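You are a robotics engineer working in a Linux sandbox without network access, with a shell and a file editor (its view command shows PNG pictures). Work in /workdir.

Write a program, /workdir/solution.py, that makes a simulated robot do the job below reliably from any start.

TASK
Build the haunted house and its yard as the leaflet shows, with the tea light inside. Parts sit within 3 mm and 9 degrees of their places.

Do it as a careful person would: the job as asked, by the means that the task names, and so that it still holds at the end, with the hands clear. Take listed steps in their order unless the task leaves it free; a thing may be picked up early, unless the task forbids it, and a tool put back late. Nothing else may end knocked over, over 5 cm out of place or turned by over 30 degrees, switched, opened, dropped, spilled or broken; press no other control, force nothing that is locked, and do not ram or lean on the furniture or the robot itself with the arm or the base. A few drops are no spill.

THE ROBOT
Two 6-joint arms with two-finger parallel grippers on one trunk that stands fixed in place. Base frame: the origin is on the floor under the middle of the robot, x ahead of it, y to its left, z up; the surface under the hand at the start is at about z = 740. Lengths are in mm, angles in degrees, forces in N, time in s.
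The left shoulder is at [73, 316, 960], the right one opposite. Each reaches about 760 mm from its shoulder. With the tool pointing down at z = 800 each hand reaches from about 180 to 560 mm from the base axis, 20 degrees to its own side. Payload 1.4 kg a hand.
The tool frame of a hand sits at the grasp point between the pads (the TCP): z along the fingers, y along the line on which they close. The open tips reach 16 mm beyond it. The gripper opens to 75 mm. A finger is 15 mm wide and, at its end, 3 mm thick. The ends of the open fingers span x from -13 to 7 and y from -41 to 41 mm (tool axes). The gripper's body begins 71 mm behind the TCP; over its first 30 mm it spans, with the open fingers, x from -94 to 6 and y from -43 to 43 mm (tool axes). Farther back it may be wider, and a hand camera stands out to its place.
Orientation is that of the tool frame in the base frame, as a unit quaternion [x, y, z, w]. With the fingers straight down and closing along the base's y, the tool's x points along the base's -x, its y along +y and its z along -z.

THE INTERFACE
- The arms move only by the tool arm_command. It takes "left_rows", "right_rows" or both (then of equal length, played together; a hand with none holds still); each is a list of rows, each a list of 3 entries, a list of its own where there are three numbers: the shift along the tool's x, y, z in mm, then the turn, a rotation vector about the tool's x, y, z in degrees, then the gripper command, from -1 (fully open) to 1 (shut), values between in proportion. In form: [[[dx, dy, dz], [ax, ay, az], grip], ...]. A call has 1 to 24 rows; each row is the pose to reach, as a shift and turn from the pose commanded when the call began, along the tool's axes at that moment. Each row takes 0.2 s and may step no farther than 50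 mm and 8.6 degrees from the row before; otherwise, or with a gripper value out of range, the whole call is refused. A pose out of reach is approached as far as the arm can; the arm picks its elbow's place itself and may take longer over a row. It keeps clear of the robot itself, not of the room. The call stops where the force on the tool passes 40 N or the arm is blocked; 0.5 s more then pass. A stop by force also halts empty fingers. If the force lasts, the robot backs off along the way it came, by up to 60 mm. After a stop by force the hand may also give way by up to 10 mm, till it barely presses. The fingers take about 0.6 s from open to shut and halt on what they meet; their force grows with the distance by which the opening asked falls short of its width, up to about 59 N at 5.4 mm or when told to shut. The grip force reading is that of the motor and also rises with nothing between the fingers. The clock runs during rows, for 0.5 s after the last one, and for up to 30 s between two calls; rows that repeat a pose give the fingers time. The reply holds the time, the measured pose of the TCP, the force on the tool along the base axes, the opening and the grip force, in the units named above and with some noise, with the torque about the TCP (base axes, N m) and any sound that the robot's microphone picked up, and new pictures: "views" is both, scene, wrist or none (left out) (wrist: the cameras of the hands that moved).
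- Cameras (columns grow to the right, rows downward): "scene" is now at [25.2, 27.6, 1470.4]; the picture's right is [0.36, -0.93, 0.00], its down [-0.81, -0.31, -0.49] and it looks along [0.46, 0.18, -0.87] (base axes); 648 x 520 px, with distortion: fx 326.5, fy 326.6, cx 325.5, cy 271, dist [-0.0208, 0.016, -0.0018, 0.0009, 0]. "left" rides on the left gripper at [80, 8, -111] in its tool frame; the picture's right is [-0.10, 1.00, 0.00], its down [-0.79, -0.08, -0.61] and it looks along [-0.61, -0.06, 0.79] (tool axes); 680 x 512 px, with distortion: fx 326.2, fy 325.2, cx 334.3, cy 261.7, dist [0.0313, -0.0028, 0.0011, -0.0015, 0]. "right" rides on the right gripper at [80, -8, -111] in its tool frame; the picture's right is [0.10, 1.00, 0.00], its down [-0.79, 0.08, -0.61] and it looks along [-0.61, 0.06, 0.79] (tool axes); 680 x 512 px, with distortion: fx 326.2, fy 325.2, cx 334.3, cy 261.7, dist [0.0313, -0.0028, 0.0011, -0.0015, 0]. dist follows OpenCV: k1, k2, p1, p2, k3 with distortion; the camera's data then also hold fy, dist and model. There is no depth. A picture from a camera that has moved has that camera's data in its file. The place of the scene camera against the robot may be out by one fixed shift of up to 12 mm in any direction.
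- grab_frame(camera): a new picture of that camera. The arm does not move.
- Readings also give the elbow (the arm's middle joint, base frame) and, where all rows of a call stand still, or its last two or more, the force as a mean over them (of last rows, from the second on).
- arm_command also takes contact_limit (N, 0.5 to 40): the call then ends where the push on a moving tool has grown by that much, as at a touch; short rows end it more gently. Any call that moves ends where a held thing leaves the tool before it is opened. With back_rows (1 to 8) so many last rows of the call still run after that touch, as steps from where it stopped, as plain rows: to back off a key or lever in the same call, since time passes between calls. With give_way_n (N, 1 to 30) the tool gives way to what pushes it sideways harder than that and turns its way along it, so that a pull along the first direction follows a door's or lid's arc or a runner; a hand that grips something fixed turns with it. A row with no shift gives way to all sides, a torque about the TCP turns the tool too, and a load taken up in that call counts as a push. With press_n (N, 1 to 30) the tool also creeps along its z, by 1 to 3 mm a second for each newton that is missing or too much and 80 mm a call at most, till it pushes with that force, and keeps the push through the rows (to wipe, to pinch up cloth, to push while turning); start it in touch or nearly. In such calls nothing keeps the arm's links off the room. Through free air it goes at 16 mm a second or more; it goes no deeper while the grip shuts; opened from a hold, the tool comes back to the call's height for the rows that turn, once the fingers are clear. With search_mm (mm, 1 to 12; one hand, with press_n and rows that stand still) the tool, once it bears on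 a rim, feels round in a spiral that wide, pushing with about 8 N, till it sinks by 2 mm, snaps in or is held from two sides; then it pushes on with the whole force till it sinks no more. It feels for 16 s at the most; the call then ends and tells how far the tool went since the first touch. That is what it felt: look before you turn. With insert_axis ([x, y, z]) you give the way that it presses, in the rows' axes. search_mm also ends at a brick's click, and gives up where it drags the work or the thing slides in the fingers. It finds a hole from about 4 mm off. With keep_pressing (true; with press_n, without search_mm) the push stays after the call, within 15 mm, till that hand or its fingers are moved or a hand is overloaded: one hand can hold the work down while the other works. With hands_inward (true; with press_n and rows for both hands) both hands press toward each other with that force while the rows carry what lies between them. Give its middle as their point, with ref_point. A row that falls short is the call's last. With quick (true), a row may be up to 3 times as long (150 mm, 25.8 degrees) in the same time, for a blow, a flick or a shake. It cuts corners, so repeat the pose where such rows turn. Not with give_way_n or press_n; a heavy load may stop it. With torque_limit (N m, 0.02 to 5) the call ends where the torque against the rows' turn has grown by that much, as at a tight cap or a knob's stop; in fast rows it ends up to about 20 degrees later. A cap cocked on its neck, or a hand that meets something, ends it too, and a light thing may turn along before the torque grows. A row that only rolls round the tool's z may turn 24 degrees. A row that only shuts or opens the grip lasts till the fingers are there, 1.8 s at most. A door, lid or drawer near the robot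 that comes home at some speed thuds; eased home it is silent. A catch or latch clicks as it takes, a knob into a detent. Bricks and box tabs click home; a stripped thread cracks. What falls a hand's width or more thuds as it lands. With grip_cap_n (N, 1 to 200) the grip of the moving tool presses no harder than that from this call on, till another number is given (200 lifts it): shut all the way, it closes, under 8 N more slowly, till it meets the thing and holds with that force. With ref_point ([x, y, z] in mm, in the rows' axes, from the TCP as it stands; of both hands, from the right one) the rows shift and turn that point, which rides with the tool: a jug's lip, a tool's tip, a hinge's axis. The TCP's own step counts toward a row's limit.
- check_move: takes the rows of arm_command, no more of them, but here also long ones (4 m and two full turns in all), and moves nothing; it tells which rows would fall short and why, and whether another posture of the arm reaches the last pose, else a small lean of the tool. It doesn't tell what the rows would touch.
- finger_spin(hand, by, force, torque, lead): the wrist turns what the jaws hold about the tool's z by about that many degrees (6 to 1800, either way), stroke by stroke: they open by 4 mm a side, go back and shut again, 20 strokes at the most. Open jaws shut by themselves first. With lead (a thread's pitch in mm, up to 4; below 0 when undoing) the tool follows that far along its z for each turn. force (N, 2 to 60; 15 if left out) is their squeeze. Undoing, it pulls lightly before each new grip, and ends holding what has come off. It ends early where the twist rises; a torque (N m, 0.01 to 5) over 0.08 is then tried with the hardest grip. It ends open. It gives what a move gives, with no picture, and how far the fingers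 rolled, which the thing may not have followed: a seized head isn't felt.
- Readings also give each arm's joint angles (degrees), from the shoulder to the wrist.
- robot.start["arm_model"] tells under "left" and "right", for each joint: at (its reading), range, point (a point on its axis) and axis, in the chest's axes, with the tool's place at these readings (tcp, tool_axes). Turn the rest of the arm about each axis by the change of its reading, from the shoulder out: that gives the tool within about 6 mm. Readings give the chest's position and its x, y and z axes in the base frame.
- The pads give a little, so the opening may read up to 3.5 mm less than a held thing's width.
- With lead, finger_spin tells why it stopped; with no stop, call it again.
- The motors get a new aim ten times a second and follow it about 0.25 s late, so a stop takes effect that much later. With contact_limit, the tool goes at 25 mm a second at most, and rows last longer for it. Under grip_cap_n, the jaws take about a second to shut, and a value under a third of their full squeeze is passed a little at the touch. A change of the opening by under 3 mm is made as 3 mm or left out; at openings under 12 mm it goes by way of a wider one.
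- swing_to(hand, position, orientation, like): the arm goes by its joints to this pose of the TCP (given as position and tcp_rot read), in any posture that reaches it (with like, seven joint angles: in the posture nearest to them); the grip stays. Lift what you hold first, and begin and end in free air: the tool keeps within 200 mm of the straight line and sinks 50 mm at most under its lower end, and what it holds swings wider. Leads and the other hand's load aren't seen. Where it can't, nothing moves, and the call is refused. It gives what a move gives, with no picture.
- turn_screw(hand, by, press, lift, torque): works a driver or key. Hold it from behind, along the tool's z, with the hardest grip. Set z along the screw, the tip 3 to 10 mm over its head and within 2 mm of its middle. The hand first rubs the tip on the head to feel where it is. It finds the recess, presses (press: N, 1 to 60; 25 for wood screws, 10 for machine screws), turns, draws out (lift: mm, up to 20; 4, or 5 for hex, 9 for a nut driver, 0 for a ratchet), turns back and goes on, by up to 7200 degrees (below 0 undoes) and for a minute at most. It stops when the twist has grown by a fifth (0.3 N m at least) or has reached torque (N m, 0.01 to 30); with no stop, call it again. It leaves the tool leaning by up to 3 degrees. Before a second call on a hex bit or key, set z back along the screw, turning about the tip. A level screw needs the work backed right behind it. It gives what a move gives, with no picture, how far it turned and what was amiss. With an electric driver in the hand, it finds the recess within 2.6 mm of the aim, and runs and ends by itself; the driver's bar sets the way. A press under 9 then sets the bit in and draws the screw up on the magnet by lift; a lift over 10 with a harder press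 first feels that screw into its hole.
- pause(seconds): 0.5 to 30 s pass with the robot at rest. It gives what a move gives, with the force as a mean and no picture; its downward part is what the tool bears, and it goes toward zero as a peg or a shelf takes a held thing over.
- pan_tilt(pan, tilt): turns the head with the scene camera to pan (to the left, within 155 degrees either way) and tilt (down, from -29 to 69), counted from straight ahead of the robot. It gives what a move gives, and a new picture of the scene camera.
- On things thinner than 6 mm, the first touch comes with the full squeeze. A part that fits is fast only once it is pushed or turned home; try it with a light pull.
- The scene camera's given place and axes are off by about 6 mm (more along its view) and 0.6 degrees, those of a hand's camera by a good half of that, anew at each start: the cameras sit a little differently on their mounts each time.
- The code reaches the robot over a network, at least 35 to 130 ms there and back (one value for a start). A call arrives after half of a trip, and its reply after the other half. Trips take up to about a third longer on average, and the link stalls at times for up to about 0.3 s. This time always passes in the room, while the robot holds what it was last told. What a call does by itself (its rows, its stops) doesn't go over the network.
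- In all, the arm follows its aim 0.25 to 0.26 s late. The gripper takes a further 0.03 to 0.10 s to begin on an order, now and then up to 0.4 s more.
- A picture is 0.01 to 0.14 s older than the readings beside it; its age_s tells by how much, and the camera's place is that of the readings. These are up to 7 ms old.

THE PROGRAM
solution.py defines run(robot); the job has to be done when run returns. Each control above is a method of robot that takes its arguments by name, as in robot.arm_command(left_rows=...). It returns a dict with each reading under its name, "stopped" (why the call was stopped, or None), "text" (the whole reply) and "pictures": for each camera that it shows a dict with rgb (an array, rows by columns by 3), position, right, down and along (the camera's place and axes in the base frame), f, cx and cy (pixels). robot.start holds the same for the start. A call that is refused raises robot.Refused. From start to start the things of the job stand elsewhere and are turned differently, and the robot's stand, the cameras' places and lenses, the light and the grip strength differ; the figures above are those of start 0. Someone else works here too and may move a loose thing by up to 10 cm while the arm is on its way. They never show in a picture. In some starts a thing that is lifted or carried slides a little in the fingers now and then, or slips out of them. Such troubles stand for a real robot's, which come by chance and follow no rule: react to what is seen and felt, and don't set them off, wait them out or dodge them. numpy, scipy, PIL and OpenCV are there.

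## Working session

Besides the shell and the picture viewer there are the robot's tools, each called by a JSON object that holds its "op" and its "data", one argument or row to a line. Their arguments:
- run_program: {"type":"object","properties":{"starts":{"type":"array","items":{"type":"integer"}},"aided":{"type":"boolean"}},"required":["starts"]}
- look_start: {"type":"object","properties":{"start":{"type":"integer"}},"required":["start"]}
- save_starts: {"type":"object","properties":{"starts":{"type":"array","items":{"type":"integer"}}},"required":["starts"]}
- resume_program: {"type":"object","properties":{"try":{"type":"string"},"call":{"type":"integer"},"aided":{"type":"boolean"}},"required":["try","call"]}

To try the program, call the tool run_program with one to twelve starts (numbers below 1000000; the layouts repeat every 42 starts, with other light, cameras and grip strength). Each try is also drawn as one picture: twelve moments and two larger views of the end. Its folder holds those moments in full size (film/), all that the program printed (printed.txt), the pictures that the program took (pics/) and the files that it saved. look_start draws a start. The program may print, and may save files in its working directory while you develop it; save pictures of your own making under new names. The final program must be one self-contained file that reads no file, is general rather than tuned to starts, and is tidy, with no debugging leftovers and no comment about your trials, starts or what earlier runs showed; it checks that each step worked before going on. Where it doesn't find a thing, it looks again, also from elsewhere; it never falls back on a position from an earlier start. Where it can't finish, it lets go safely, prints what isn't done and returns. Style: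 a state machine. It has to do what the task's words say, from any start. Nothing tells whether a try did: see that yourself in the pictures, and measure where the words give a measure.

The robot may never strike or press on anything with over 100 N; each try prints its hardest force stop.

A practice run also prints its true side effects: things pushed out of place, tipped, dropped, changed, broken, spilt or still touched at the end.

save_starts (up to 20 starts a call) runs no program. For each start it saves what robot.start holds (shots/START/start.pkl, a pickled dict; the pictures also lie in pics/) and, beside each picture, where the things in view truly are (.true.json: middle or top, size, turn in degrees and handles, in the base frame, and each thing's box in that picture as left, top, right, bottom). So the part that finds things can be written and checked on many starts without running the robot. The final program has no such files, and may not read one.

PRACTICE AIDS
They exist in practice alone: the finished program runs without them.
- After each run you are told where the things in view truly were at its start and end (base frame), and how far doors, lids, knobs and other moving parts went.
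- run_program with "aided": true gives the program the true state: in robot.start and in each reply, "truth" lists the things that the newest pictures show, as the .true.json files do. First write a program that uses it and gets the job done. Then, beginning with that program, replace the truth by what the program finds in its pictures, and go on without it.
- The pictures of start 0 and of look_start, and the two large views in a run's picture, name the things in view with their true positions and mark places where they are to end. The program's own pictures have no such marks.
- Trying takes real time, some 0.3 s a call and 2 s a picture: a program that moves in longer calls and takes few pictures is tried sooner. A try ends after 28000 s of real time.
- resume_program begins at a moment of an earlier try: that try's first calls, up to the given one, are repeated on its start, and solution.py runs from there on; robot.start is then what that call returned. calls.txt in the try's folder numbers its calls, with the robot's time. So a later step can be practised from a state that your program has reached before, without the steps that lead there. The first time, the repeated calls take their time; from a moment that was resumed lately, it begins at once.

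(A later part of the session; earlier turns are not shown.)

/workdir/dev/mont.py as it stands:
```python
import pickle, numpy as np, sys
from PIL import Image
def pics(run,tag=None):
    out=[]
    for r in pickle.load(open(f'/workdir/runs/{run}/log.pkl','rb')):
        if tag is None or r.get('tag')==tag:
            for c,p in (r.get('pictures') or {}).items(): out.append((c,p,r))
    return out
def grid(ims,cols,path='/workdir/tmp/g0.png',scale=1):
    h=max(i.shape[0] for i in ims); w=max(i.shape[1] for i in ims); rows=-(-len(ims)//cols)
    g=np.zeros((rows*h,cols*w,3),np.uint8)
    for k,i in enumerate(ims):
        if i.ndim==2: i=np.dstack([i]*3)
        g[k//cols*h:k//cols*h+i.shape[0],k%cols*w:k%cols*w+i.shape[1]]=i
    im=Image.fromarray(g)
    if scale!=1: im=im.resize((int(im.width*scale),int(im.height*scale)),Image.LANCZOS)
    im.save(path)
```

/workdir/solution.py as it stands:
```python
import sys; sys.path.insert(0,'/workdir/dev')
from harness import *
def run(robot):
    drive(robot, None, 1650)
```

```bash
cd /workdir/dev; cat src/70_skills.py
```

```text
# --------------------------------------------------------------------------
# Skills: taking hold, measuring what is held, fitting it, letting go
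# --------------------------------------------------------------------------

IN_FINGERS = np.array([0.7, 0.2, 0.7, 0.3, 0.7, 0.3])  # doubt about a held piece, in the tool's axes
SLIPS = np.array([1.0, 0, 1.0, 0, 1.5, 0])  # how it may slide there
SEATED, LAID = [0.3, 0.3, 0.15, 0.6, 0.2, 0.4], [1.5, 1.5, 0.3, 0.3, 0.3, 1.5]
NUDGED = np.array([1.0, 1.0, 0, 0, 0, 0.5])
FLEX, PAD_GIVE = [0.1, 0.15, 0.2, 0.6, 0.6, 0.5], [0.5, 0.3, 0.5, 1.0, 0.7, 0.7]  # under a push, unseen by the motors
LANDING = np.array([0, -2.0])  # where a leading edge is set down: along its joint, and across it toward the far wall
SLIP_ON_SLOPE, SUNK = 2.4, -1.5  # how far it slips downhill as it lands; how deep it is once it has hooked in
SOFT_GRIP, FULL_GRIP, MOST_STALLS = 25, 200, 8


def rubbing(phase, force):
    """A sideways force that goes round a figure of eight once while the phase goes from 0 to 1."""
    return force * np.array([0.6 * math.sin(4 * math.pi * phase), math.sin(2 * math.pi * phase), 0])


class Hand:
    """One hand at work on one thing."""

    def __init__(self, finder, side, name, grasp):
        self.finder, self.belief, self.arms, self.eyes = finder, finder.belief, finder.arms, finder.eyes
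        self.side, self.name, self.grasp = side, name, grasp

    def holds(self):
        return self.belief.things[self.name].parent == self.side

    def grips(self):
        return abs(self.belief.arms[self.side].opening + 1 - self.grasp.width) < 1.8 + 0.07 * self.grasp.width

    def check_grip(self):
        if not self.grips():
            raise Trouble(f"the {self.name} is not between the fingers")

    def tool_for(self, pose):
        """Where the tool is when the held piece is at this pose."""
        return pose @ inv(self.belief.local(self.name))

    def ways_out(self, tool, lean):
        """The ways from a grasp to free air that are in reach, each with its cost: along the fingers, then up."""
        room, opening = Room(self.belief), (1 - self.arms.grips[self.side]) * FULL_OPENING / 2
        for back, up in itertools.product((0, 18, BACK_OFF, 45, 60, 85), (0, 25, 50, 80, 110)):
            corner = tool @ shift(z=-back) @ lean
            way = [corner, shift(z=up) @ corner]
            spare = slack(self.belief.postures(self.side, np.array([drawn_in(self.side, pose, 3) for pose in way]))).min()
            if back + up > 30 and spare > 0:
                passed = np.array(between(tool, corner, 12) + between(*way, 12))
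                free = room.clearance(self.side, passed, opening, alone=True)
                merit = min(free[-1], 18) + 5 * min(free.min(), 4) + 6 * min(spare, 2.5)
                yield math.hypot(back, up) / 8 + 1.2 * up / 50 - merit, way

    def way_out(self, tool):
        """The best of them; the hand leans on its way only if the arm is at its limits."""
        for leans in ([np.eye(4)], *([turn(axis, way * angle) for axis in (0, 1) for way in (1, -1)] for angle in (4, 9))):
            ways = [way for lean in leans for way in self.ways_out(tool, lean)]
            if ways:
                return min(ways, key=lambda entry: entry[0])[1]
        raise NoRoute(f"no way to or from the {self.name}")

    @property
    def carrier(self):
        """The board that the thing stands in, or the loose thing itself."""
        return self.belief.things[self.name].parent or self.name

    def sight(self):
        """Find the thing and its board in the hand's own picture; gives the carrier's fit."""
        picture = self.eyes.take(self.side)
        self.eyes.fingers(picture)
        if self.carrier in LOOSE:
            self.finder.boards_in(picture)
        fit = self.eyes.find(picture, self.carrier, LOOSE_MOVES if self.carrier in LOOSE else BOARD_MOVES)
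        if fit and self.carrier != self.name:
            self.eyes.find(picture, self.name)
        return fit

    def take_hold(self, lean):
        def grip():
            return self.belief.pose(self.name) @ turn(0, lean) @ self.grasp.pose

        self.arms.set_opening(self.side, jaw_gap(self.grasp, True))
        planned = grip()
        corner, start = self.way_out(planned)
        self.arms.go(self.side, start, [corner, planned])
        if not self.sight():
            raise Missing(self.carrier)
        if gap(planned, grip())[0] > 12:
            raise Trouble(f"the {self.name} has moved")
        planned, corner = grip(), grip() @ inv(planned) @ corner
        self.arms.slide(self.side, corner, planned)
        fit = self.sight()
        if fit is not None and fit.share < 0.25 or gap(planned, grip())[0] > 9:
            self.arms.slide(self.side, corner, start)
            raise Missing(self.carrier)
        self.arms.settle(self.side, grip(), (2.0, 0.9, 2.0))
        self.arms.jaws(self.side, 0, grip_cap_n=SOFT_GRIP if self.name == "tea light" else FULL_GRIP)
        self.check_grip()

    def attach(self):
        """The pads have centred the piece and set it square between them."""
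        off = untwist(inv(self.belief.pose(self.side)) @ self.belief.pose(self.name) @ self.grasp.pose)
        self.belief.put(self.name, self.side, twist(off * (1, 0, 1, 0, 1, 0)) @ inv(self.grasp.pose), [0] * 6)
        self.belief.loosen(self.name, IN_FINGERS, self.grasp.pose)

    def board_stays(self, board):
        fit = self.eyes.thing(self.eyes.take(self.side), board)
        return fit is None or fit.share > 0.45

    def draw_out(self, spot, depth):
        """Lift the piece straight out of its joint, rocking it if it binds. Tells whether it came; else it is put back."""
        start, piece = self.belief.pose(self.side), self.belief.pose(self.name)
        up = (self.belief.pose(spot.board) @ spot.place)[:3, 2] if spot.board else np.array([0, 0, 1.0])

        def rise(height):
            self.arms.slide(self.side, shift(*height * up) @ start, step=6)
            self.check_grip()
            return (self.belief.pose(self.side) - start)[:3, 3] @ up

        for sideways in (0, 0.8, 1.5):
            if sideways:
                self.arms.play(self.side, [self.arms.bearing(
                    self.side, shift(*part * depth * up) @ start, piece[:3, :3] @ rubbing(2 * part, sideways) + 1.5 * up,
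                    piece[:3, 3]) for part in np.linspace(0, 1, 24)])
            short = depth + HOVER - rise(depth + HOVER)
            doubtful = spot.joint == "slot" and depth > 5 and short > 1.5
            if spot.joint == "flat" or short < 5.3 and (not doubtful or self.board_stays(spot.board)):
                return True
            if rise(0) > 4.5:  # it had come out, and now stands on the board
                rise(depth + HOVER)
                return True
        return False

    def get_clear(self, spot):
        """Lift the piece off a joint, if it is still at it."""
        if spot.board:
            x, y, z = (inv(self.belief.pose(spot.board) @ spot.place) @ self.belief.pose(self.name))[:3, 3]
            if math.hypot(x, y) < 15 and z < spot.stroke + 6:
                self.draw_out(spot, spot.stroke - z)

    def set_down(self):
        """Lower the piece onto whatever is under it, and let go."""
        tools = np.array([shift(z=-depth) @ self.belief.pose(self.side) for depth in range(0, 400, 4)])
        self.arms.slide(self.side, tools[np.argmax(Room(self.belief).clearance(self.side, tools) < 2)])
        self.let_go()
        self.belief.attach(self.name, None, LAID)
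        self.withdraw()

    def let_go(self):
        self.arms.relax(self.side)
        self.arms.jaws(self.side, jaw_gap(self.grasp, False), grip_cap_n=FULL_GRIP)

    def withdraw(self):
        self.arms.slide(self.side, *self.way_out(self.belief.pose(self.side)), step=12)

    def leave(self, spot, pose):
        """Let go of the piece, which sits at a spot, and draw the hand back."""
        self.let_go()
        if spot.joint == "flat":
            pose = self.belief.pose(self.name)
            self.belief.put(self.name, None, flat(*pose[:2, 3], TOP, heading(pose)), LAID)
        else:
            self.belief.put(self.name, spot.board, pose, SEATED)
        self.withdraw()

    def drag(self, board, goal):
        """Slide a board over the table."""
        here, riders = self.belief.pose(board), Room(self.belief).lying_on(board)
        hold, pull = inv(here) @ self.belief.pose(self.side), unit(goal[:3, 3] - here[:3, 3])
        force = (2.0 if board == "base" else 4.0) * pull + (0, 0, 0.7)
        self.arms.play(self.side, [self.arms.bearing(self.side, pose @ hold, force, pose[:3, 3])
                                   for pose in [here] + between(here, goal, 10, 2.5)])
        self.let_go()
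        moved = self.belief.pose(self.side) @ inv(hold)
        self.belief.put(board, None, flat(*moved[:2, 3], TOP, heading(moved)), [2.5, 2.5, 0.1, 0.05, 0.05, 1.5])
        for name in riders:
            self.belief.put(name, None, self.belief.pose(board) @ inv(here) @ self.belief.pose(name), LOOSE_MOVES)
        self.withdraw()


class Fitting:
    """A held piece is fitted at a spot, watched by the other hand's camera."""

    def __init__(self, hand, spot, pose, manner):
        self.hand, self.spot, self.pose, self.manner = hand, spot, pose, manner
        self.belief, self.arms, self.eyes = hand.belief, hand.arms, hand.eyes
        self.side, self.name, self.watcher = hand.side, hand.name, None
        self.edge, self.draw, self.lean = hooking(spot.joint, manner) if manner else (np.zeros(3), 1, 0.0)
        self.aim = (LANDING + (SLIP_ON_SLOPE * pose[2, 0], 0)) * bool(manner)

    def seat(self):
        """Where the piece is to end; a cross-lap follows the pieces that it goes onto."""
        belief, mouth, offset = self.belief, self.pose @ shift(z=self.spot.stroke), np.zeros(3)
        for mate in self.spot.mates:
            moved = inv(mouth) @ belief.local(mate) @ inv(belief.things[mate].nominal) @ mouth
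            offset[:2] += np.clip(moved[:2, 3], -2.5, 2.5) / len(self.spot.mates)
        if self.name == "bat":  # a push on the ridge's outer end would lever it up
            offset[1] += 0.8 * self.pose[1, 1]
        return belief.pose(self.spot.board) @ self.pose @ shift(*offset)

    def state(self):
        """The piece's offsets and turns from its seat."""
        return untwist(inv(self.seat()) @ self.belief.pose(self.name))

    def tool(self, relative):
        return self.hand.tool_for(self.seat() @ relative)

    def leaning(self, along, across, height, lean=90.0):
        """The piece's pose with its leading edge so far from the joint's mouth."""
        return shift(z=self.spot.stroke) @ leaning(self.edge, np.clip(self.lean, -lean, lean), (along, across * self.draw, height))

    def leading(self, state):
        """How far the leading edge is from the joint's mouth."""
        return (apply(twist(state), [self.edge])[0] - self.edge - (0, 0, self.spot.stroke)) * (1, self.draw, 1)

    def engaged(self):
        """Whether the piece is so deep in a cross-lap that it might take its mates along if it were drawn out."""
        state = self.state()
        return self.spot.joint == "lap" and state[2] < self.spot.stroke / 2 - 3 and norm(state[:2]) < 9

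    def push(self, relative, press, sideways=(0, 0, 0), point=(0, 0, 0), way=(0, 0, 0)):
        """The command that holds the piece at a pose and has it push; on a slope, it presses more downward than inward."""
        seat = self.seat()
        force = seat[:3, :3] @ sideways - press * unit(seat[:3, 2] + (0, 0, 1))
        return self.arms.bearing(self.side, self.tool(relative), force, apply(seat @ relative, [point])[0], seat[:3, :3] @ way)

    def bear(self, across, press, pull, way):
        """The command under which the leading edge, so far across from where it is, presses and pulls on its way."""
        axes = self.seat()[:3, :3] * (1, self.draw, 1)
        move = shift(*across * axes[:, 1])
        return self.arms.bearing(self.side, move @ self.belief.pose(self.side), axes @ (0, pull, -press),
                                 apply(move @ self.belief.pose(self.name), [self.edge])[0], axes @ way)

    def arrive(self):
        self.arms.go(self.side, self.tool(self.leaning(*self.aim, HOVER)), [self.tool(np.eye(4))])
        self.hand.check_grip()

    def post_watcher(self):
        """The other hand goes where it sees the piece's face and the board, clear of all that is to come."""
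        other, piece, seated = OTHER[self.side], self.belief.pose(self.name), self.tool(np.eye(4))
        busy = np.array([self.belief.pose(self.side), seated, seated @ shift(z=-60), shift(z=70) @ seated])
        middle = apply(np.array([piece, self.seat()]), SKINS[kind_of(self.name)]).mean((0, 1))
        views = self.eyes.best_views(other, middle, [self.name, self.name, self.spot.board], (160, 360),
                                     facing=None if self.name in LOOSE else piece[:3, 1])
        self.watcher = None
        for view in views[:8]:
            if Room(self.belief).suppose(other, view).from_other_arm(self.side, busy).min() > 10:
                try:
                    self.arms.travel(other, self.arms.posture_for(other, view))
                    self.watcher = other
                    return
                except NoRoute:
                    continue

    def look(self):
        """Pictures of the piece and its joint; tells by how many cameras the board and the piece were seen."""
        seen = Counter()
        for camera in filter(None, (self.watcher, self.side)):
            picture = self.eyes.take(camera)
            slips = 6 * SLIPS if camera == self.watcher or self.name in ROOFS else None
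            seen["board"] += bool(self.eyes.find(picture, self.spot.board, BOARD_MOVES))
            for mate in self.spot.mates:
                self.eyes.find(picture, mate)
            seen[camera] += bool(self.eyes.find(picture, self.name, slips, self.hand.grasp.pose))
        return seen

    def measure(self):
        """Make sure of where the piece sits in the fingers and where its joint is."""
        self.belief.loosen(self.name, SLIPS, self.hand.grasp.pose)
        self.belief.loosen(self.spot.board, NUDGED)
        for attempt in range(3):
            if attempt or self.watcher is None:
                self.post_watcher()
            seen = self.look()
            if seen["board"] and (seen[self.watcher] or seen[self.side] and (attempt or self.name in LOOSE)):
                return
        if not seen["board"]:
            raise Missing(self.spot.board)

    def glance(self):
        """The state as the cameras show it while the piece is pressed, and arm and pads have given a little."""
        belief, board = self.belief, self.spot.board
        pictures = [self.eyes.take(camera) for camera in (self.watcher, self.side) if camera]
        belief.loosen(board, 0.7 * NUDGED)
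        for picture in pictures[:-1]:
            self.eyes.find(picture, board, BOARD_MOVES)
        unstrained = belief.x.copy(), belief.P.copy()
        belief.loosen((self.side, "wobble"), FLEX)
        belief.loosen(self.name, PAD_GIVE, self.hand.grasp.pose)
        self.eyes.find(pictures[-1], board)
        for picture in pictures:
            self.eyes.find(picture, self.name, 6 * SLIPS if picture.camera == self.watcher else None, self.hand.grasp.pose)
        state = self.state()
        belief.x, belief.P = unstrained
        return state

    def hover(self, relative, tolerance):
        self.arms.slide(self.side, self.tool(relative))
        self.arms.settle(self.side, self.tool(relative), tolerance, self.belief.local(self.name) @ shift(*self.edge), 3)

    def follow(self, *legs):
        """Go through commands, each reached in its number of rows. They may lie beyond the arm's reach."""
        aims = [self.arms.aims[self.side]]
        for aim, rows in legs:
            aims += ramp(aims[-1], aim, rows)
        with suppress(NoRoute):
            self.arms.play(self.side, aims[1:])
        self.hand.check_grip()

    def wiggle(self, relative, press, sideways):
        """Press, and rub round."""
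        self.follow(*((self.push(relative @ turn(2, 0.9 * math.cos(6 * math.pi * phase)), press, rubbing(phase, sideways)), 1)
                      for phase in np.linspace(0, 1, 13)))

    def sweep(self, height, first):
        """Slide the piece's foot to and fro across its slot, under a light press."""
        self.follow(*((self.push(shift(0, way, height), press, (0, 1.7 * way, 0), way=(0, 3 * way, -1)), rows)
                      for way, press, rows in ((0, 1.3, 2), (first, 1.3, 5), (-first, 1.3, 9), (0, self.press, 4))))

    def land(self):
        """Set the leading edge down in the joint's mouth; gives its height. If it misses, lift it and aim off."""
        dipped = -0.6 if self.spot.joint == "slot" else SUNK
        for _ in range(4):
            self.hover(self.leaning(*self.aim, 3.5), (1.3, 1.3, 2.0))
            self.arms.slide(self.side, self.tool(self.leaning(*self.aim, -2.7)), step=2.5)
            along, across, height = self.leading(self.glance())
            if abs(along) < 1.45 and -3.7 < across < -0.3 and height < 1.5 or height < dipped and abs(along) < 2.0 and across < 1.2:
                return height
            lag = self.leading(self.state())[:2] - self.aim
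            self.aim = np.clip(self.aim - 0.75 * ((along, across) - LANDING - 0.4 * lag), LANDING - 4.5, LANDING + 4.5)
        return None

    def hook(self, height):
        """Draw the leading edge, lightly pressed, against the joint's far wall; tells whether it has caught there."""
        down, onward = (0, 0, -3), (0, 3, 1.5)
        for pull in (1.2, 2.0, 2.8):
            if height < SUNK:
                break
            before, drawn = self.leading(self.state())[2], self.bear(2.5, 1.1, pull, onward)
            self.follow((self.bear(0, 1.2, 0, down), 2), (drawn, 4), (drawn, 1), (self.bear(2.5, 2.6, pull / 2, down), 3))
            along, across, height = (0, 0, -3) if self.leading(self.state())[2] < before - 2.2 else self.leading(self.glance())
            if abs(along) > 2.7 or across > 3:
                return False
            if self.spot.joint == "slot" and across > -1.1:  # a slot is too narrow for a leaning edge to sink far
                return across < 1.5
        return height < SUNK

    def right(self):
        """Turn the piece upright about its leading edge."""
        pull = np.array([0, 1.3 * self.draw, 0])
        self.follow((self.push(self.leaning(0, 0.3, -2.5), 2.2, pull, self.edge), 2),
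                    (self.push(self.leaning(0, 0.3, -4, 3.0), 2.7, pull / 2, self.edge), 6), (self.push(np.eye(4), self.press), 4))

    def lower(self):
        """Lower the piece in short steps; where it is held up, centre it anew, or rub it in."""
        stroke, stalls = self.spot.stroke, 0
        if not self.engaged():
            self.hover(shift(z=stroke + 4), (0.9, 0.7, 2.5))
        while self.state()[2] > 1.5:
            wanted = max(self.state()[2] - 9, -2.0)
            self.arms.slide(self.side, self.tool(shift(z=wanted)), step=5)
            self.hand.check_grip()
            _, across, height = self.state()[:3]
            if height < 1.5 or height < wanted + 3.5 and abs(across) < 3.2:
                continue
            stalls, (_, across, seen) = stalls + 1, self.glance()[:3]
            if seen < 1.6 or stalls > MOST_STALLS:
                return seen < 1.6
            if self.name in GABLES and seen < TAB + 2.5 and stalls % 2:
                self.sweep(height, -math.copysign(1, across))
            elif seen < stroke - 4 and (seen < TAB + 2.5 and abs(across) < 2.5 or stalls % 3 == 0):
                self.wiggle(shift(z=height), self.press, 0.3 * self.press + 0.35 * min(stalls, 4))
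            else:
                eased = shift(z=height + np.clip(abs(across), 3, 6))
                self.hover(eased, 9.0)
                self.belief.loosen(self.spot.board, NUDGED)
                self.look()
                self.hover(eased, (0.6, 0.6, 2.5))
        return True

    @property
    def press(self):
        return 1.5 if self.name == "bat" else 2.8

    def press_home(self):
        """Rub the piece down till it is seen to be home."""
        highest, widest = {"recess": (4.0, 4.0), "flat": (3.0, 8.0)}.get(self.spot.joint, (1.6, 3.0))
        for sideways in (0.4, 0.6, 0):
            seen = self.glance()
            missed = self.manner and seen[2] > self.spot.stroke - 1 and (self.spot.joint != "slot" or norm(seen[:2]) > 1.8)
            if seen[2] < highest or not sideways or missed:
                return seen[2] < highest and norm(seen[:2]) < widest
            self.wiggle(np.eye(4), self.press, sideways * self.press)

    def insert(self):
        """Tells whether the piece went home."""
        if self.spot.joint == "flat":
            self.arms.slide(self.side, self.tool(np.eye(4)), step=5)
            self.follow((self.push(np.eye(4), self.press), 4))
        elif self.manner:
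            height = self.land()
            if height is None or not self.hook(height):
                return False
            self.right()
        elif not self.lower():
            return False
        return self.press_home()

    def back_out(self):
        """Take the piece off its joint, upright and centred so that it does not bind; tells whether it came.

        Deep in a cross-lap it is only eased.
        """
        height = self.state()[2]
        if self.engaged():
            self.arms.slide(self.side, self.tool(shift(z=height + 2)))
            return True
        if height < self.spot.stroke - 2.5:
            self.arms.slide(self.side, self.tool(shift(z=height)))
        if not self.hand.draw_out(self.spot, max(self.spot.stroke - self.state()[2], -9)):
            return False
        self.arms.slide(self.side, self.tool(self.leaning(*self.aim, HOVER)))
        return True
```

```bash
cd /tmp/smoke; for k in 3 14; do echo == $k; grep -E "^ *[0-9.]+ #[0-9]+ ([A-Z]+ |  hop|    strayed|PRINT)" start$k/log.txt | grep -vE "FIT|RELEASE|CHECK|CARRY|PICK|INSERT" | head -60 | cut -c1-150; done
```

```text
== 3
   0.0 #0 SURVEY tea light cpu 1
   4.8 #3 CALIBRATE tea light cpu 1
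  42.5 #20 EXAMINE tea light cpu 3
  51.4 #26 ARRANGE tea light cpu 4
  66.1 #36 EXAMINE tea light cpu 26
  66.1 #37     strayed [] of ['left roof board', 'right roof board', 'tea light']
  66.1 #37 ARRANGE tea light cpu 26
  66.1 #37   hop tea light right grasp 45 cost 5.0 to stop base [55.0 -62.0]
  94.7 #54 EXAMINE tea light cpu 50
  94.7 #55     strayed [] of ['left roof board', 'right roof board']
 100.8 #58 ARRANGE tea light cpu 50
 114.9 #68 EXAMINE tea light cpu 51
 114.9 #69     strayed [] of ['tea light']
 136.7 #78 PRINT examine: the left roof board is not where it was
 136.7 #78 RECOVER tea light cpu 54
 136.7 #78 SURVEY tea light cpu 54
 147.4 #81 CALIBRATE tea light cpu 54
 147.4 #81 EXAMINE tea light cpu 54
 147.4 #82     strayed [] of ['tea light']
 179.0 #93 PRINT examine: the right roof board is not where it was
 179.0 #93 RECOVER tea light cpu 57
 179.0 #93 SURVEY tea light cpu 57
 189.3 #96 CALIBRATE tea light cpu 57
 189.3 #96 EXAMINE tea light cpu 57
 189.3 #97     strayed [] of ['left roof board', 'tea light']
 194.7 #99 ARRANGE tea light cpu 58
 194.7 #99 PLAN tea light cpu 62
 194.7 #99   hop tea light left grasp 4 cost 3.3 to place
 227.2 #120 EXAMINE left wall cpu 66
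 227.2 #121     strayed [] of ['left roof board', 'right roof board']
 227.2 #121 PLAN left wall cpu 66
 227.2 #121   hop left wall left grasp 12 cost 0.4 to place
 260.8 #143 EXAMINE right wall cpu 70
 260.8 #144     strayed [] of ['left roof board', 'right roof board']
 260.8 #144 PLAN right wall cpu 70
 260.8 #144   hop right wall left grasp 10 cost 0.2 to place
 300.2 #167 EXAMINE window gable cpu 74
 300.2 #168     strayed [] of ['left roof board', 'right roof board']
 300.2 #168 PLAN window gable cpu 74
 300.2 #168   hop window gable left grasp 22 cost 5.7 to place
 350.6 #202 EXAMINE door gable cpu 78
 350.6 #203     strayed [] of ['left roof board', 'right roof board']
 350.6 #203 PLAN door gable cpu 78
 350.6 #203   hop door gable left grasp 10 cost 0.2 to place
 394.4 #231 EXAMINE ridge cpu 82
 394.4 #232     strayed [] of ['left roof board', 'right roof board']
 394.4 #232 PLAN ridge cpu 82
 394.4 #232   hop ridge left grasp 19 cost 2.9 to place
 429.7 #253 EXAMINE left roof board cpu 85
 429.7 #254     strayed [] of ['left roof board', 'right roof board']
 429.7 #254 PLAN left roof board cpu 85
 429.7 #254   hop left roof board right grasp 7 cost 8.0 to stop base [55.0 -62.0]
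 469.7 #275 EXAMINE left roof board cpu 90
 469.7 #276     strayed [] of ['right roof board']
 477.0 #279 PLAN left roof board cpu 90
 477.0 #279   hop left roof board left grasp 30 cost 1.0 to place
 515.0 #307 EXAMINE right roof board cpu 94
 515.0 #308     strayed [] of ['right roof board']
 515.0 #308 PLAN right roof board cpu 94
 515.0 #308   hop right roof board right grasp 25 cost 1.3 to place
== 14
   0.0 #0 SURVEY tea light cpu 1
   4.8 #3 CALIBRATE tea light cpu 1
  42.7 #20 EXAMINE tea light cpu 3
  52.0 #26 ARRANGE tea light cpu 4
  66.7 #36 EXAMINE tea light cpu 14
  66.7 #37     strayed [] of ['left roof board', 'right roof board', 'tea light']
  66.7 #37 ARRANGE tea light cpu 14
  80.1 #47 EXAMINE tea light cpu 32
 107.8 #56 PRINT examine: the left roof board is not where it was
 107.8 #56 RECOVER tea light cpu 35
 107.8 #56 SURVEY tea light cpu 35
 118.3 #59 CALIBRATE tea light cpu 35
 118.3 #59 EXAMINE tea light cpu 35
 150.3 #71 PRINT examine: the right roof board is not where it was
 150.3 #71 RECOVER tea light cpu 38
 150.3 #71 SURVEY tea light cpu 38
 162.0 #75 CALIBRATE tea light cpu 38
 162.0 #75 EXAMINE tea light cpu 38
 162.0 #76     strayed [] of ['left roof board']
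 185.7 #86 PRINT examine: the tea light is not where it was
 185.7 #86 RECOVER tea light cpu 40
 185.7 #86 SURVEY tea light cpu 40
 194.5 #89 CALIBRATE tea light cpu 40
 194.5 #89 EXAMINE tea light cpu 40
 194.5 #90     strayed [] of ['left roof board', 'right roof board']
 200.5 #92 ARRANGE tea light cpu 41
 200.5 #92   hop left roof board right grasp 16 cost 7.7 to stop base [-55.0 -62.0]
 228.6 #110 EXAMINE tea light cpu 59
 228.6 #111     strayed [] of ['right roof board', 'tea light']
 235.0 #114 ARRANGE tea light cpu 60
 252.8 #124 EXAMINE tea light cpu 61
 252.8 #125     strayed [] of ['right roof board', 'tea light']
 256.1 #127 ARRANGE tea light cpu 61
 256.1 #127 PLAN tea light cpu 64
 256.1 #127   hop tea light right grasp 33 cost 3.5 to place
 290.4 #146 EXAMINE left wall cpu 68
 290.4 #147     strayed [] of ['left roof board', 'right roof board']
 290.4 #147 PLAN left wall cpu 69
 290.4 #147   hop left wall left grasp 12 cost 0.0 to place
 327.0 #170 EXAMINE right wall cpu 72
 327.0 #171     strayed [] of ['left roof board', 'right roof board']
 327.0 #171 PLAN right wall cpu 72
 327.0 #171   hop right wall left grasp 10 cost 0.4 to place
 362.9 #193 EXAMINE window gable cpu 75
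 362.9 #194     strayed [] of ['left roof board', 'right roof board']
 362.9 #194 PLAN window gable cpu 75
 362.9 #194   hop window gable left grasp 6 cost 2.6 to place
 397.9 #219 EXAMINE door gable cpu 78
 397.9 #220     strayed [] of ['left roof board', 'right roof board']
 397.9 #220 PLAN door gable cpu 78
 397.9 #220   hop door gable left grasp 10 cost 0.2 to place
 436.8 #246 EXAMINE ridge cpu 82
 436.8 #247     strayed [] of ['left roof board', 'right roof board']
 436.8 #247 PLAN ridge cpu 82
 436.8 #247   hop ridge left grasp 19 cost 2.3 to place
 469.2 #268 EXAMINE left roof board cpu 85
 469.2 #269     strayed [] of ['left roof board', 'right roof board']
 469.2 #269 PLAN left roof board cpu 85
 469.2 #269   hop left roof board left grasp 18 cost 5.8 to place
 506.1 #297 EXAMINE right roof board cpu 89
```

```bash
cd /workdir; ls runs | tail -14; ls runs/026_start308 | grep -v "^fit_\|^ck_"; head -c 1200 runs/026_start308/calls.txt; echo; cat dev/load.py; cat dev/replay.py | head -40; df -h /workdir | tail -1; free -g
```

```text
025_start250
025_start251
026_start296
026_start297
026_start299
026_start305
026_start308
026_start312
026_start316
026_start318
026_start319
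026_start322
026_start325
026_start327
calls.pkl
calls.txt
film.png
log.txt
printed.txt
solution.py
1 2.4 s arm_command
2 4.8 s arm_command
3 4.8 s grab_frame
4 15.8 s arm_command
5 15.8 s grab_frame
6 19.1 s arm_command
7 19.1 s grab_frame
8 21.6 s arm_command
9 21.6 s grab_frame
10 23.9 s arm_command
11 24.0 s grab_frame
12 27.7 s arm_command
13 27.7 s grab_frame
14 32.1 s arm_command
15 34.7 s arm_command
16 34.8 s grab_frame
17 37.1 s arm_command
18 37.2 s grab_frame
19 39.6 s arm_command
20 39.7 s grab_frame
21 42.1 s arm_command
22 42.2 s grab_frame
23 47.5 s arm_command
24 47.5 s grab_frame
25 59.6 s arm_command
26 59.7 s grab_frame
27 72.6 s arm_command
28 72.6 s grab_frame
29 74.9 s arm_command
30 75.0 s grab_frame
31 76.4 s arm_command
32 78.4 s arm_command
33 79.3 s arm_command
34 80.5 s arm_command
35 83.0 s arm_command
36 83.1 s grab_frame
37 104.5 s arm_command
38 104.5 s grab_frame
39 106.5 s arm_command
40 106.6 s grab_frame
41 108.1 s arm_command
42 109.6 s arm_command
43 110.6 s arm_command
44 111.7 s arm_command
45 113.9 s arm_command
46 113.9 s grab_frame
47 118.1 s arm_command
48 118.2 s grab_frame
49 127.5 s arm_command
50 127.5 s grab_frame
51 138.9 s arm_command
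52 139.0 s grab_frame
53 157.4 s arm_command
54 161.0 s arm_command
55 161.0 s grab_frame
56 16
import glob, sys, pickle, time
sys.path.insert(0,'/workdir/dev')
from core import *
import core
np.set_printoptions(precision=2,suppress=True,linewidth=170)
from mont import *
def draw(pic,T,edges,im=None,k=2,col=(0,255,0)):
    if im is None: im=cv2.resize(np.uint8(np.clip(pic.rgb,0,255)),None,fx=k,fy=k,interpolation=cv2.INTER_CUBIC)
    px=pic.project(apply(T,edges.points))
    for (u,v),kn in zip(px,edges.known):
        u,v=int(round((u+.5)*k-.5)),int(round((v+.5)*k-.5))
        if 0<=u<im.shape[1]-1 and 0<=v<im.shape[0]-1: im[v:v+k,u:u+k]=col if kn else (0,200,255)
    return im
def orth(pic,T,x0,x1,y0,y1,res,z=0,tick=10):
    X,Y=np.meshgrid(np.arange(x0,x1+1e-6,res),np.arange(y1,y0-1e-6,-res))
    uv=pic.project(apply(T,np.c_[X.ravel(),Y.ravel(),np.full(X.size,z)])).reshape(X.shape+(2,)).astype(np.float32)
    im=np.uint8(np.clip(cv2.remap(pic.rgb,uv[...,0],uv[...,1],cv2.INTER_CUBIC),0,255))
    if tick:
        for x in range(int(np.ceil(x0/tick))*tick,int(x1)+1,tick): im[::5,min(int(round((x-x0)/res)),im.shape[1]-1)]=(255,0,0) if x==0 else (0,160,255)
        for y in range(int(np.ceil(y0/tick))*tick,int(y1)+1,tick): im[min(int(round((y1-y)/res)),im.shape[0]-1),::5]=(255,0,0) if y==0 else (0,160,255)
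    return im
def true_frames(t):
    """rack and base poses from a truth list"""
    by=lambda n:[np.array(x['centre'][:2]) for x in t if x['name']==n]
    out={'base':flat(*t[0]['centre'][:2],752,t[0]['yaw'])}
    names={'left rack':[('left wall',1),('right wall',2),('window gable',3),('door gable',4),('ridge',5),('bat',6),('forked tree',7),('tall tree',8)],
           'right rack':[('left gravestone',9),('right gravestone',10),('ghost',11),('pumpkin',12),('left fence',13),('right fence',14)]}
    for r,l in names.items():
        a=np.array([complex(*STOCK[n].place[:2,3]) for n,i in l]); b=np.array([complex(*t[i]['centre'][:2]) for n,i in l])
        w=((a-a.mean()).conj()*(b-b.mean())).sum(); w/=abs(w); o=b.mean()-w*a.mean()
        out[r]=flat(o.real,o.imag,752,math.degrees(np.angle(w)))
    x=t[15]; out['roof']=flat(*x['centre'][:2],753,x['yaw'])@shift(-4.9)
    return out
def true_start(k):
    import json
    return json.load(open(f'/workdir/shots/{k}/pics/000_scene.true.json'))['things']
def load_pic(path):
    import json
    from PIL import Image
    d={k:np.array(v) if isinstance(v,list) else v for k,v in json.load(open(path[:-4]+'.json')).items()}
    d['rgb']=np.array(Image.open(path)); return Picture(path[:-4].split('_')[-1],d)
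"""replay.py SRC_DIR RUN [hookfile]: feeds a recorded try to the code that made it"""
import sys,os,glob,json,pickle,shutil,types
src,RUN=sys.argv[1],glob.glob(f'/workdir/runs/{sys.argv[2]}')[0]
d=f'/tmp/replay/{sys.argv[2]}'; shutil.rmtree(d,ignore_errors=True); os.makedirs(d)
os.environ['OMP_NUM_THREADS']='1'; os.environ['OPENBLAS_NUM_THREADS']='1'
code='\n\n\n'.join(open(f).read().strip('\n') for f in sorted(glob.glob(f'/workdir/dev/{src}/*.py')))
open(d+'/core.py','w').write(code); core=types.ModuleType('core'); sys.modules['core']=core; exec(compile(code,d+'/core.py','exec'),core.__dict__)
sys.path.insert(0,'/workdir/dev'); os.chdir(d)
from harness import *
import harness
from PIL import Image
calls=pickle.load(open(RUN+'/calls.pkl','rb'))
pics=[p for p in sorted(glob.glob(RUN+'/pics/*.png'),key=lambda p:int(p.split('/')[-1].split('_')[0])) if not p.split('/')[-1].startswith('000')]
picof=dict(zip([c[0] for c in calls if c[1] in('grab_frame','pan_tilt')],pics))
def data(path):
    x={k:np.array(v) if isinstance(v,list) else v for k,v in json.load(open(path[:-4]+'.json')).items()}; x['rgb']=np.array(Image.open(path)); return x
class Diverged(Exception): pass
class Rep:
    class Refused(Exception): pass
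    def __init__(s,n): s.n=n; s.start=calls[n-1][3]
    def __getattr__(s,k):
        def g(**kw):
            n,kk,_,r=calls[s.n]; s.n+=1
            if kk!=k: raise Diverged(f'{n}: {k} for {kk}')
            return r|({'pictures':{picof[n][:-4].split('_')[-1]:data(picof[n])}} if n in picof else {})
        return g
if len(sys.argv)>3: exec(open('/workdir/dev/'+sys.argv[3]).read())
first,last=(int(v) for v in (sys.argv[4:6] or (0,99999)))
cks=[c for c in sorted(glob.glob(RUN+'/ck_*.pkl')) if first<=int(c[-8:-4])<=last]
for ck in cks:
    n=int(ck[-8:-4]); R=Counted(Rep(n),n); J,state,_=restore(ck,R); JOB[0]=J
    if state.name not in START: continue
    try:
        while True:
            STATE[0]=state; log(state.name,J.current()); state=J.step(state)
            if state.name in('PLAN','ARRANGE','CARRY','END','RECOVER','FINISH'): break
    except (Diverged,IndexError) as e: print('diverged',e)
/dev/vda        252G  3.3G   78G   4% /
               total        used        free      shared  buff/cache   available
Mem:               3           0           3           0           0           3
Swap:              0           0           0
```

```bash
cd /workdir/dev; cat src/10_geometry.py | head -60; cat src/45_eyes.py
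```

```text
"""Builds the haunted house and its yard from the kit, in the leaflet's order, with the tea light inside.

The pieces' outlines are fitted to the pictures; one Kalman filter learns from these fits where the things
are and how the arms' readings err. One hand takes each piece and leads it into its joint, while the other
hand's camera watches. `Job`, at the end of the file, is the state machine.
"""

import copy
import itertools
import math
from collections import Counter
from contextlib import suppress
from dataclasses import dataclass, replace
from enum import Enum, auto
from functools import cached_property, lru_cache

import cv2
import numpy as np
from scipy.sparse.csgraph import dijkstra
from scipy.spatial import ConvexHull
from scipy.spatial.transform import Rotation

# --------------------------------------------------------------------------
# Poses (4 x 4 matrices; mm and degrees)
# --------------------------------------------------------------------------


def turn(axis, degrees):
    """Turn about a coordinate axis; an array of angles gives an array of poses."""
    angle = np.radians(degrees)
    i, j = (axis + 1) % 3, (axis + 2) % 3
    T = np.zeros(np.shape(angle) + (4, 4))
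    T[..., axis, axis] = T[..., 3, 3] = 1
    T[..., i, i] = T[..., j, j] = np.cos(angle)
    T[..., j, i] = np.sin(angle)
    T[..., i, j] = -T[..., j, i]
    return T


def shift(x=0.0, y=0.0, z=0.0):
    T = np.eye(4)
    T[:3, 3] = x, y, z
    return T


def twist(v):
    """Pose from a shift and a rotation vector (six numbers, or rows of six)."""
    v = np.asarray(v, float)
    T = np.zeros(v.shape[:-1] + (4, 4))
    if v.ndim == 1:
        T[:3, :3] = cv2.Rodrigues(np.radians(v[3:]))[0]
    else:
        T[:, :3, :3] = Rotation.from_rotvec(v[:, 3:], degrees=True).as_matrix()
    T[..., :3, 3] = v[..., :3]
    T[..., 3, 3] = 1
    return T


def untwist(T):
    vector = Rotation.from_matrix(T[..., :3, :3]).as_rotvec(degrees=True)


class Eyes:
    def __init__(self, robot, belief, rng):
        self.robot, self.belief, self.rng = robot, belief, rng
        self.lenses = {camera: Lens(data) for camera, data in robot.start["pictures"].items()}

    def take(self, camera):
        return Picture(camera, self.robot.grab_frame(camera=camera)["pictures"][camera])

    def match(self, picture, edges, relation, least_share, floor=None):
        """Fit edges to a picture; None if they are not in view."""
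        T, H, prior = self.belief.predict(relation)
        if len(edges) < 12 or edges.in_picture(picture, T)[2].sum() < 8:
            return None
        fit = fine_fit(picture, edges, T, prior, coarse_fit(picture, edges, T, prior, self.rng))
        fit.found, fit.lesson = fit.share > least_share and fit.surprise < 60, (relation, H, prior)
        if floor is not None:
            gained = inv(fit.covariance) - inv(prior)
            fit.covariance = inv(inv(prior) + gained @ inv(np.eye(6) + np.diag(np.square(floor)) @ gained))
        return fit

    def accept(self, fit):
        if fit:
            self.belief.learn(*fit.lesson, fit.pose, fit.covariance)
        return fit

    def fingers(self, picture):
        hand = picture.camera
        return self.accept(self.match(picture, finger_edges(self.belief.arms[hand].opening),
                                      lambda x: inv(self.belief.mount(hand, x)), 0.5))

    def thing(self, picture, name, without=None, least_share=0.5):
        """Fit a thing, with the pieces that stand in it, where it is believed to be."""
        belief, room = self.belief, Room(self.belief)
        view = belief.camera(picture)
        names = [name] + [child for child in belief.children(name) if child != without]
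        edges = Edges.join([room.edges_seen(part, view, picture.camera, picture).moved(
            inv(room.poses[name]) @ room.poses[part]) for part in names])
        fit = self.match(picture, edges, lambda x: inv(belief.camera(picture, x)) @ belief.pose(name, x),
                         least_share, [0.4] * 3 + [0.15] * 3 if len(names) > 1 else None)
        if fit and name in LOOSE:
            fit.found = all(gap(view @ fit.pose, room.poses[other])[0] > 30 for other in LOOSE if other != name)
        return fit

    def find(self, picture, name, moves=None, frame=np.eye(4), without=None):
        """Learn where a thing is. If it fits poorly, it is also sought as far round as it may have moved."""
        fit = self.thing(picture, name, without)
        if fit is not None and moves is not None and (fit.share < 0.75 or fit.surprise > 25):
            before = self.belief.P.copy()
            self.belief.loosen(name, moves, frame)
            wider = self.thing(picture, name, without)
            sure = wider and (name in BOARDS or wider.share > 0.68 and wider.amount > 25)
            if sure and wider.share > fit.share + (0.1 if fit.surprise < 25 else -0.03):
                return self.accept(wider)
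            self.belief.P = before
        return self.accept(fit)

    def likely_poses(self, picture, name, area, level, yaws, count, apart):
        """The upright poses within an area that fit a picture best, judged coarsely."""
        belief = self.belief
        view, middle = belief.camera(picture), np.mean(area, 0)
        parts = [(name, np.eye(4))] + [(child, belief.local(child)) for child in belief.children(name)]
        blur = 8 if kind_of(name) in ("base", "rack") else 4
        step = 0.65 * blur * norm(view[:3, 3] - (*middle, level)) / picture.focal[0]
        spots = np.array([shift(x, y, level) for x in np.arange(area[0][0], area[1][0], step)
                          for y in np.arange(area[0][1], area[1][1], step)])
        poses, scores = [], []
        for yaw in yaws:
            eye = inv(flat(*middle, level, yaw)) @ view
            edges = Edges.join([facing_edges(SHAPES[kind_of(part)], (inv(local) @ eye)[:3, 3]).moved(local)
                                for part, local in parts])
            poses.append(spots @ turn(2, yaw))
            scores.append(edge_scores(picture, edges, inv(view) @ poses[-1], blur, 20 * blur))
        poses, scores, best = np.concatenate(poses), np.concatenate(scores), []
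        for _ in range(count):
            best.append(poses[scores.argmax()])
            scores[norm(poses[:, :2, 3] - best[-1][:2, 3]) < apart] = -9
        return best

    def choose(self, picture, name, poses, spread, least_share=0.5):
        """Put a thing at the one of several poses where it fits the picture best; gives that fit."""
        belief, rated = self.belief, []
        before = belief.things[name].parent, belief.local(name), spread
        for pose in poses:
            belief.put(name, None, pose, spread)
            fit = self.thing(picture, name, least_share=least_share)
            if fit:
                rated.append((fit.share * min(fit.amount, 30), fit, pose))
        if not rated:
            belief.put(name, *before)
            return None
        _, fit, pose = max(rated, key=lambda entry: entry[0])
        belief.put(name, None, pose, np.multiply(spread, (10, 10, 1, 1, 1, 5)))
        fit.lesson = (fit.lesson[0], *belief.predict(fit.lesson[0])[1:])
        return self.accept(fit)

    def viewpoints(self, hand, target, distances, count=5000, elevations=(12, 90)):
        """Reachable tool poses from which the hand's camera has a point in its clear field."""
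        rng, mount = self.rng, camera_mount(hand)
        rise = np.degrees(np.arcsin(rng.uniform(*np.sin(np.radians(elevations)), count)))
        views = (shift(*target) @ turn(2, rng.uniform(0, 360, count)) @ turn(0, 90 + rise)
                 @ twist(np.outer(-rng.uniform(*distances, count), np.eye(6)[2]))
                 @ turn(2, rng.uniform(0, 360, count)) @ turn(0, -rng.uniform(8, 20, count)))
        tools = views @ inv(mount)
        postures = self.belief.postures(hand, tools)
        good = slack(postures) > 7
        return tools[good], views[good], postures[good]

    def best_views(self, hand, target, names, distances, elevations=(12, 90), facing=None, alone=False):
        """Free tool poses that show the named things, the most telling first."""
        room = Room(self.belief)
        tools, views, postures = self.viewpoints(hand, target, distances, elevations=elevations)
        effort = norm((postures - room.postures[hand]) * (1, 1, 1, 0.5, 0.5, 0.3)) / 100
        aslant = 0 if facing is None else 1 - abs(unit(views[:, :3, 3] - target) @ facing)
        order = np.argsort(0.5 * effort + 2 * aslant + self.rng.uniform(0, 1, len(tools)))
        free = []
        for batch in np.array_split(order[:600], 12):
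            if len(free) < 24 and len(batch):
                free += list(batch[room.clearance(hand, tools[batch], alone=alone, rough=True) > 20])
        rated = []
        for i in free[:24]:
            room.suppose(hand, tools[i])
            gain = sum(self.gain(room, name, views[i], hand) for name in names)
            rated.append((gain - effort[i], i))
        return [tools[i] for _, i in sorted(rated, reverse=True)]

    def gain(self, room, name, view, camera):
        """How much a picture would tell about where a thing is."""
        lens, T = self.lenses[camera], inv(view) @ room.poses[name]
        edges = room.edges_seen(name, view, camera, lens)
        if len(edges) < 12:
            return -5.0
        _, normals, weights = edges.in_picture(lens, T)
        J = np.einsum("ni,nia->na", normals, pixel_jacobian(lens, edges, T))
        J *= np.maximum(self.belief.spread(name), [0.3] * 3 + [0.1] * 3)
        return np.linalg.slogdet(np.eye(6) + (J.T * weights) @ J / (0.35 + weights.sum() / 300))[1] / 2
```

```bash
cd /workdir; cp solution.py dev/stub.py; cp dev/core.py solution.py; cp -r dev/src dev/src_bak_027; python3 -c "import solution"
```

```text
(no output)
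```

{"op": "run_program", "data": {
  "starts": [339,350]
}}

```text
start 339: the program ran to its end; ended at 1189 s after 712 calls; force stops 0; side effects: none; picture: runs/027_start339/film.png
truly, at the start (base frame, mm): yard base middle [503.0, 67.0, 746.0], turned -86.0 degrees; side wall middle [435.0, 413.0, 783.0], turned -88.0 degrees; side wall middle [439.0, 277.0, 783.0], turned -88.0 degrees; window gable middle [599.0, 282.0, 805.0], turned -88.0 degrees; door gable middle [595.0, 418.0, 805.0], turned -88.0 degrees; chimney ridge middle [371.0, 398.0, 775.0], turned -88.0 degrees; bat cutout middle [374.0, 264.0, 765.0], turned -88.0 degrees; forked tree middle [511.0, 407.0, 800.0], turned -88.0 degrees; tall tree middle [514.0, 287.0, 805.0], turned -88.0 degrees; gravestone cutout middle [515.0, -104.0, 768.0], turned -86.0 degrees; gravestone cutout middle [523.0, -239.0, 768.0], turned -86.0 degrees; ghost cutout middle [519.0, -174.0, 777.0], turned -86.0 degrees; yard pumpkin middle [528.0, -307.0, 770.0], turned -86.0 degrees; picket fence middle [587.0, -144.0, 767.0], turned -86.0 degrees; picket fence middle [595.0, -264.0, 767.0], turned -86.0 degrees; roof board middle [417.0, -140.0, 763.0], turned -86.0 degrees
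truly, at the end (base frame, mm): yard base middle [501.0, 66.0, 746.0], turned -86.0 degrees; side wall middle [538.0, 146.0, 783.0], turned 4.0 degrees; side wall middle [544.0, 63.0, 783.0], turned 4.0 degrees; window gable middle [583.0, 107.0, 806.0], turned -86.0 degrees; door gable middle [499.0, 102.0, 806.0], turned 94.0 degrees; chimney ridge middle [531.0, 104.0, 875.0], turned 4.0 degrees; bat cutout middle [479.0, 100.0, 880.0], turned -86.0 degrees; forked tree middle [562.0, -3.0, 800.0], turned -86.0 degrees; tall tree middle [562.0, -3.0, 813.0], turned 4.0 degrees; gravestone cutout middle [487.0, 17.0, 768.0], turned -86.0 degrees; gravestone cutout middle [490.0, -27.0, 768.0], turned -86.0 degrees; ghost cutout middle [443.0, 147.0, 777.0], turned -86.0 degrees; yard pumpkin middle [445.0, 40.0, 770.0], turned -86.0 degrees; picket fence middle [401.0, 129.0, 768.0], turned -86.0 degrees; picket fence middle [411.0, -10.0, 768.0], turned -86.0 degrees; roof board middle [543.0, 64.0, 848.0], turned -86.0 degrees
The haunted house and its yard are built.

start 350: the program ran to its end; ended at 1576 s after 576 calls; force stops 0; side effects: hh roof on the floor; picture: runs/027_start350/film.png
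truly, at the start (base frame, mm): yard base middle [586.0, -40.0, 746.0], turned -89.0 degrees; side wall middle [485.0, 299.0, 783.0], turned -88.0 degrees; side wall middle [489.0, 163.0, 783.0], turned -88.0 degrees; window gable middle [649.0, 168.0, 805.0], turned -88.0 degrees; door gable middle [645.0, 304.0, 805.0], turned -88.0 degrees; chimney ridge middle [420.0, 284.0, 775.0], turned -88.0 degrees; bat cutout middle [424.0, 149.0, 765.0], turned -88.0 degrees; forked tree middle [560.0, 294.0, 800.0], turned -88.0 degrees; tall tree middle [564.0, 174.0, 805.0], turned -88.0 degrees; gravestone cutout middle [547.0, -211.0, 768.0], turned -91.0 degrees; gravestone cutout middle [545.0, -346.0, 768.0], turned -91.0 degrees; ghost cutout middle [546.0, -281.0, 777.0], turned -91.0 degrees; yard pumpkin middle [544.0, -414.0, 770.0], turned -91.0 degrees; picket fence middle [616.0, -257.0, 767.0], turned -91.0 degrees; picket fence middle [615.0, -377.0, 767.0], turned -91.0 degrees; roof board middle [405.0, -195.0, 763.0], turned 154.0 degrees
truly, at the end (base frame, mm): yard base middle [466.0, -17.0, 746.0], turned -79.0 degrees; side wall middle [492.0, 67.0, 783.0], turned 11.0 degrees; side wall middle [509.0, -15.0, 783.0], turned 11.0 degrees; window gable middle [542.0, 34.0, 806.0], turned -79.0 degrees; door gable middle [459.0, 18.0, 806.0], turned -79.0 degrees; chimney ridge middle [491.0, 24.0, 875.0], turned 11.0 degrees; bat cutout middle [440.0, 14.0, 880.0], turned -79.0 degrees; forked tree middle [492.0, 321.0, 800.0], turned -74.0 degrees; tall tree middle [525.0, 206.0, 805.0], turned -74.0 degrees; gravestone cutout middle [504.0, -196.0, 768.0], turned -90.0 degrees; gravestone cutout middle [503.0, -330.0, 768.0], turned -90.0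 degrees; ghost cutout middle [504.0, -266.0, 777.0], turned -90.0 degrees; yard pumpkin middle [503.0, -399.0, 770.0], turned -90.0 degrees; picket fence middle [574.0, -242.0, 767.0], turned -90.0 degrees; picket fence middle [573.0, -361.0, 767.0], turned -90.0 degrees; roof board middle [376.0, -63.0, 10.0], turned 28.0 degrees
pick: the tea light has moved
examine: the left roof board is not where it was
examine: the left roof board is not where it was
examine: the left roof board is not where it was
examine: the left roof board is not where it was
examine: the left roof board is not where it was
examine: the left roof board is not where it was
plan: no way to move the left roof board
plan: no way to move the left roof board
examine: the left roof board is not where it was
examine: the left roof board is not where it was
examine: the left roof board is not where it was
examine: the left roof board is not where it was
examine: the left roof board is not where it was
examine: the left roof board is not where it was
examine: the left roof board is not where it was
examine: the left roof board is not where it was
examine: the left roof board is not where it was
examine: the left roof board is not where it was
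examine: the left roof board is not where it was
examine: the left roof board is not where it was
examine: the left roof board is not where it was
examine: the left roof board is not where it was
examine: the left roof board is not where it was
examine: the left roof board is not where it was
examine: the left roof board is not where it was
examine: the left roof board is not where it was
examine: the left roof board is not where it was
Not done: left roof board, forked tree, tall tree, left gravestone, right gravestone, pumpkin, ghost, left fence, right fence
```

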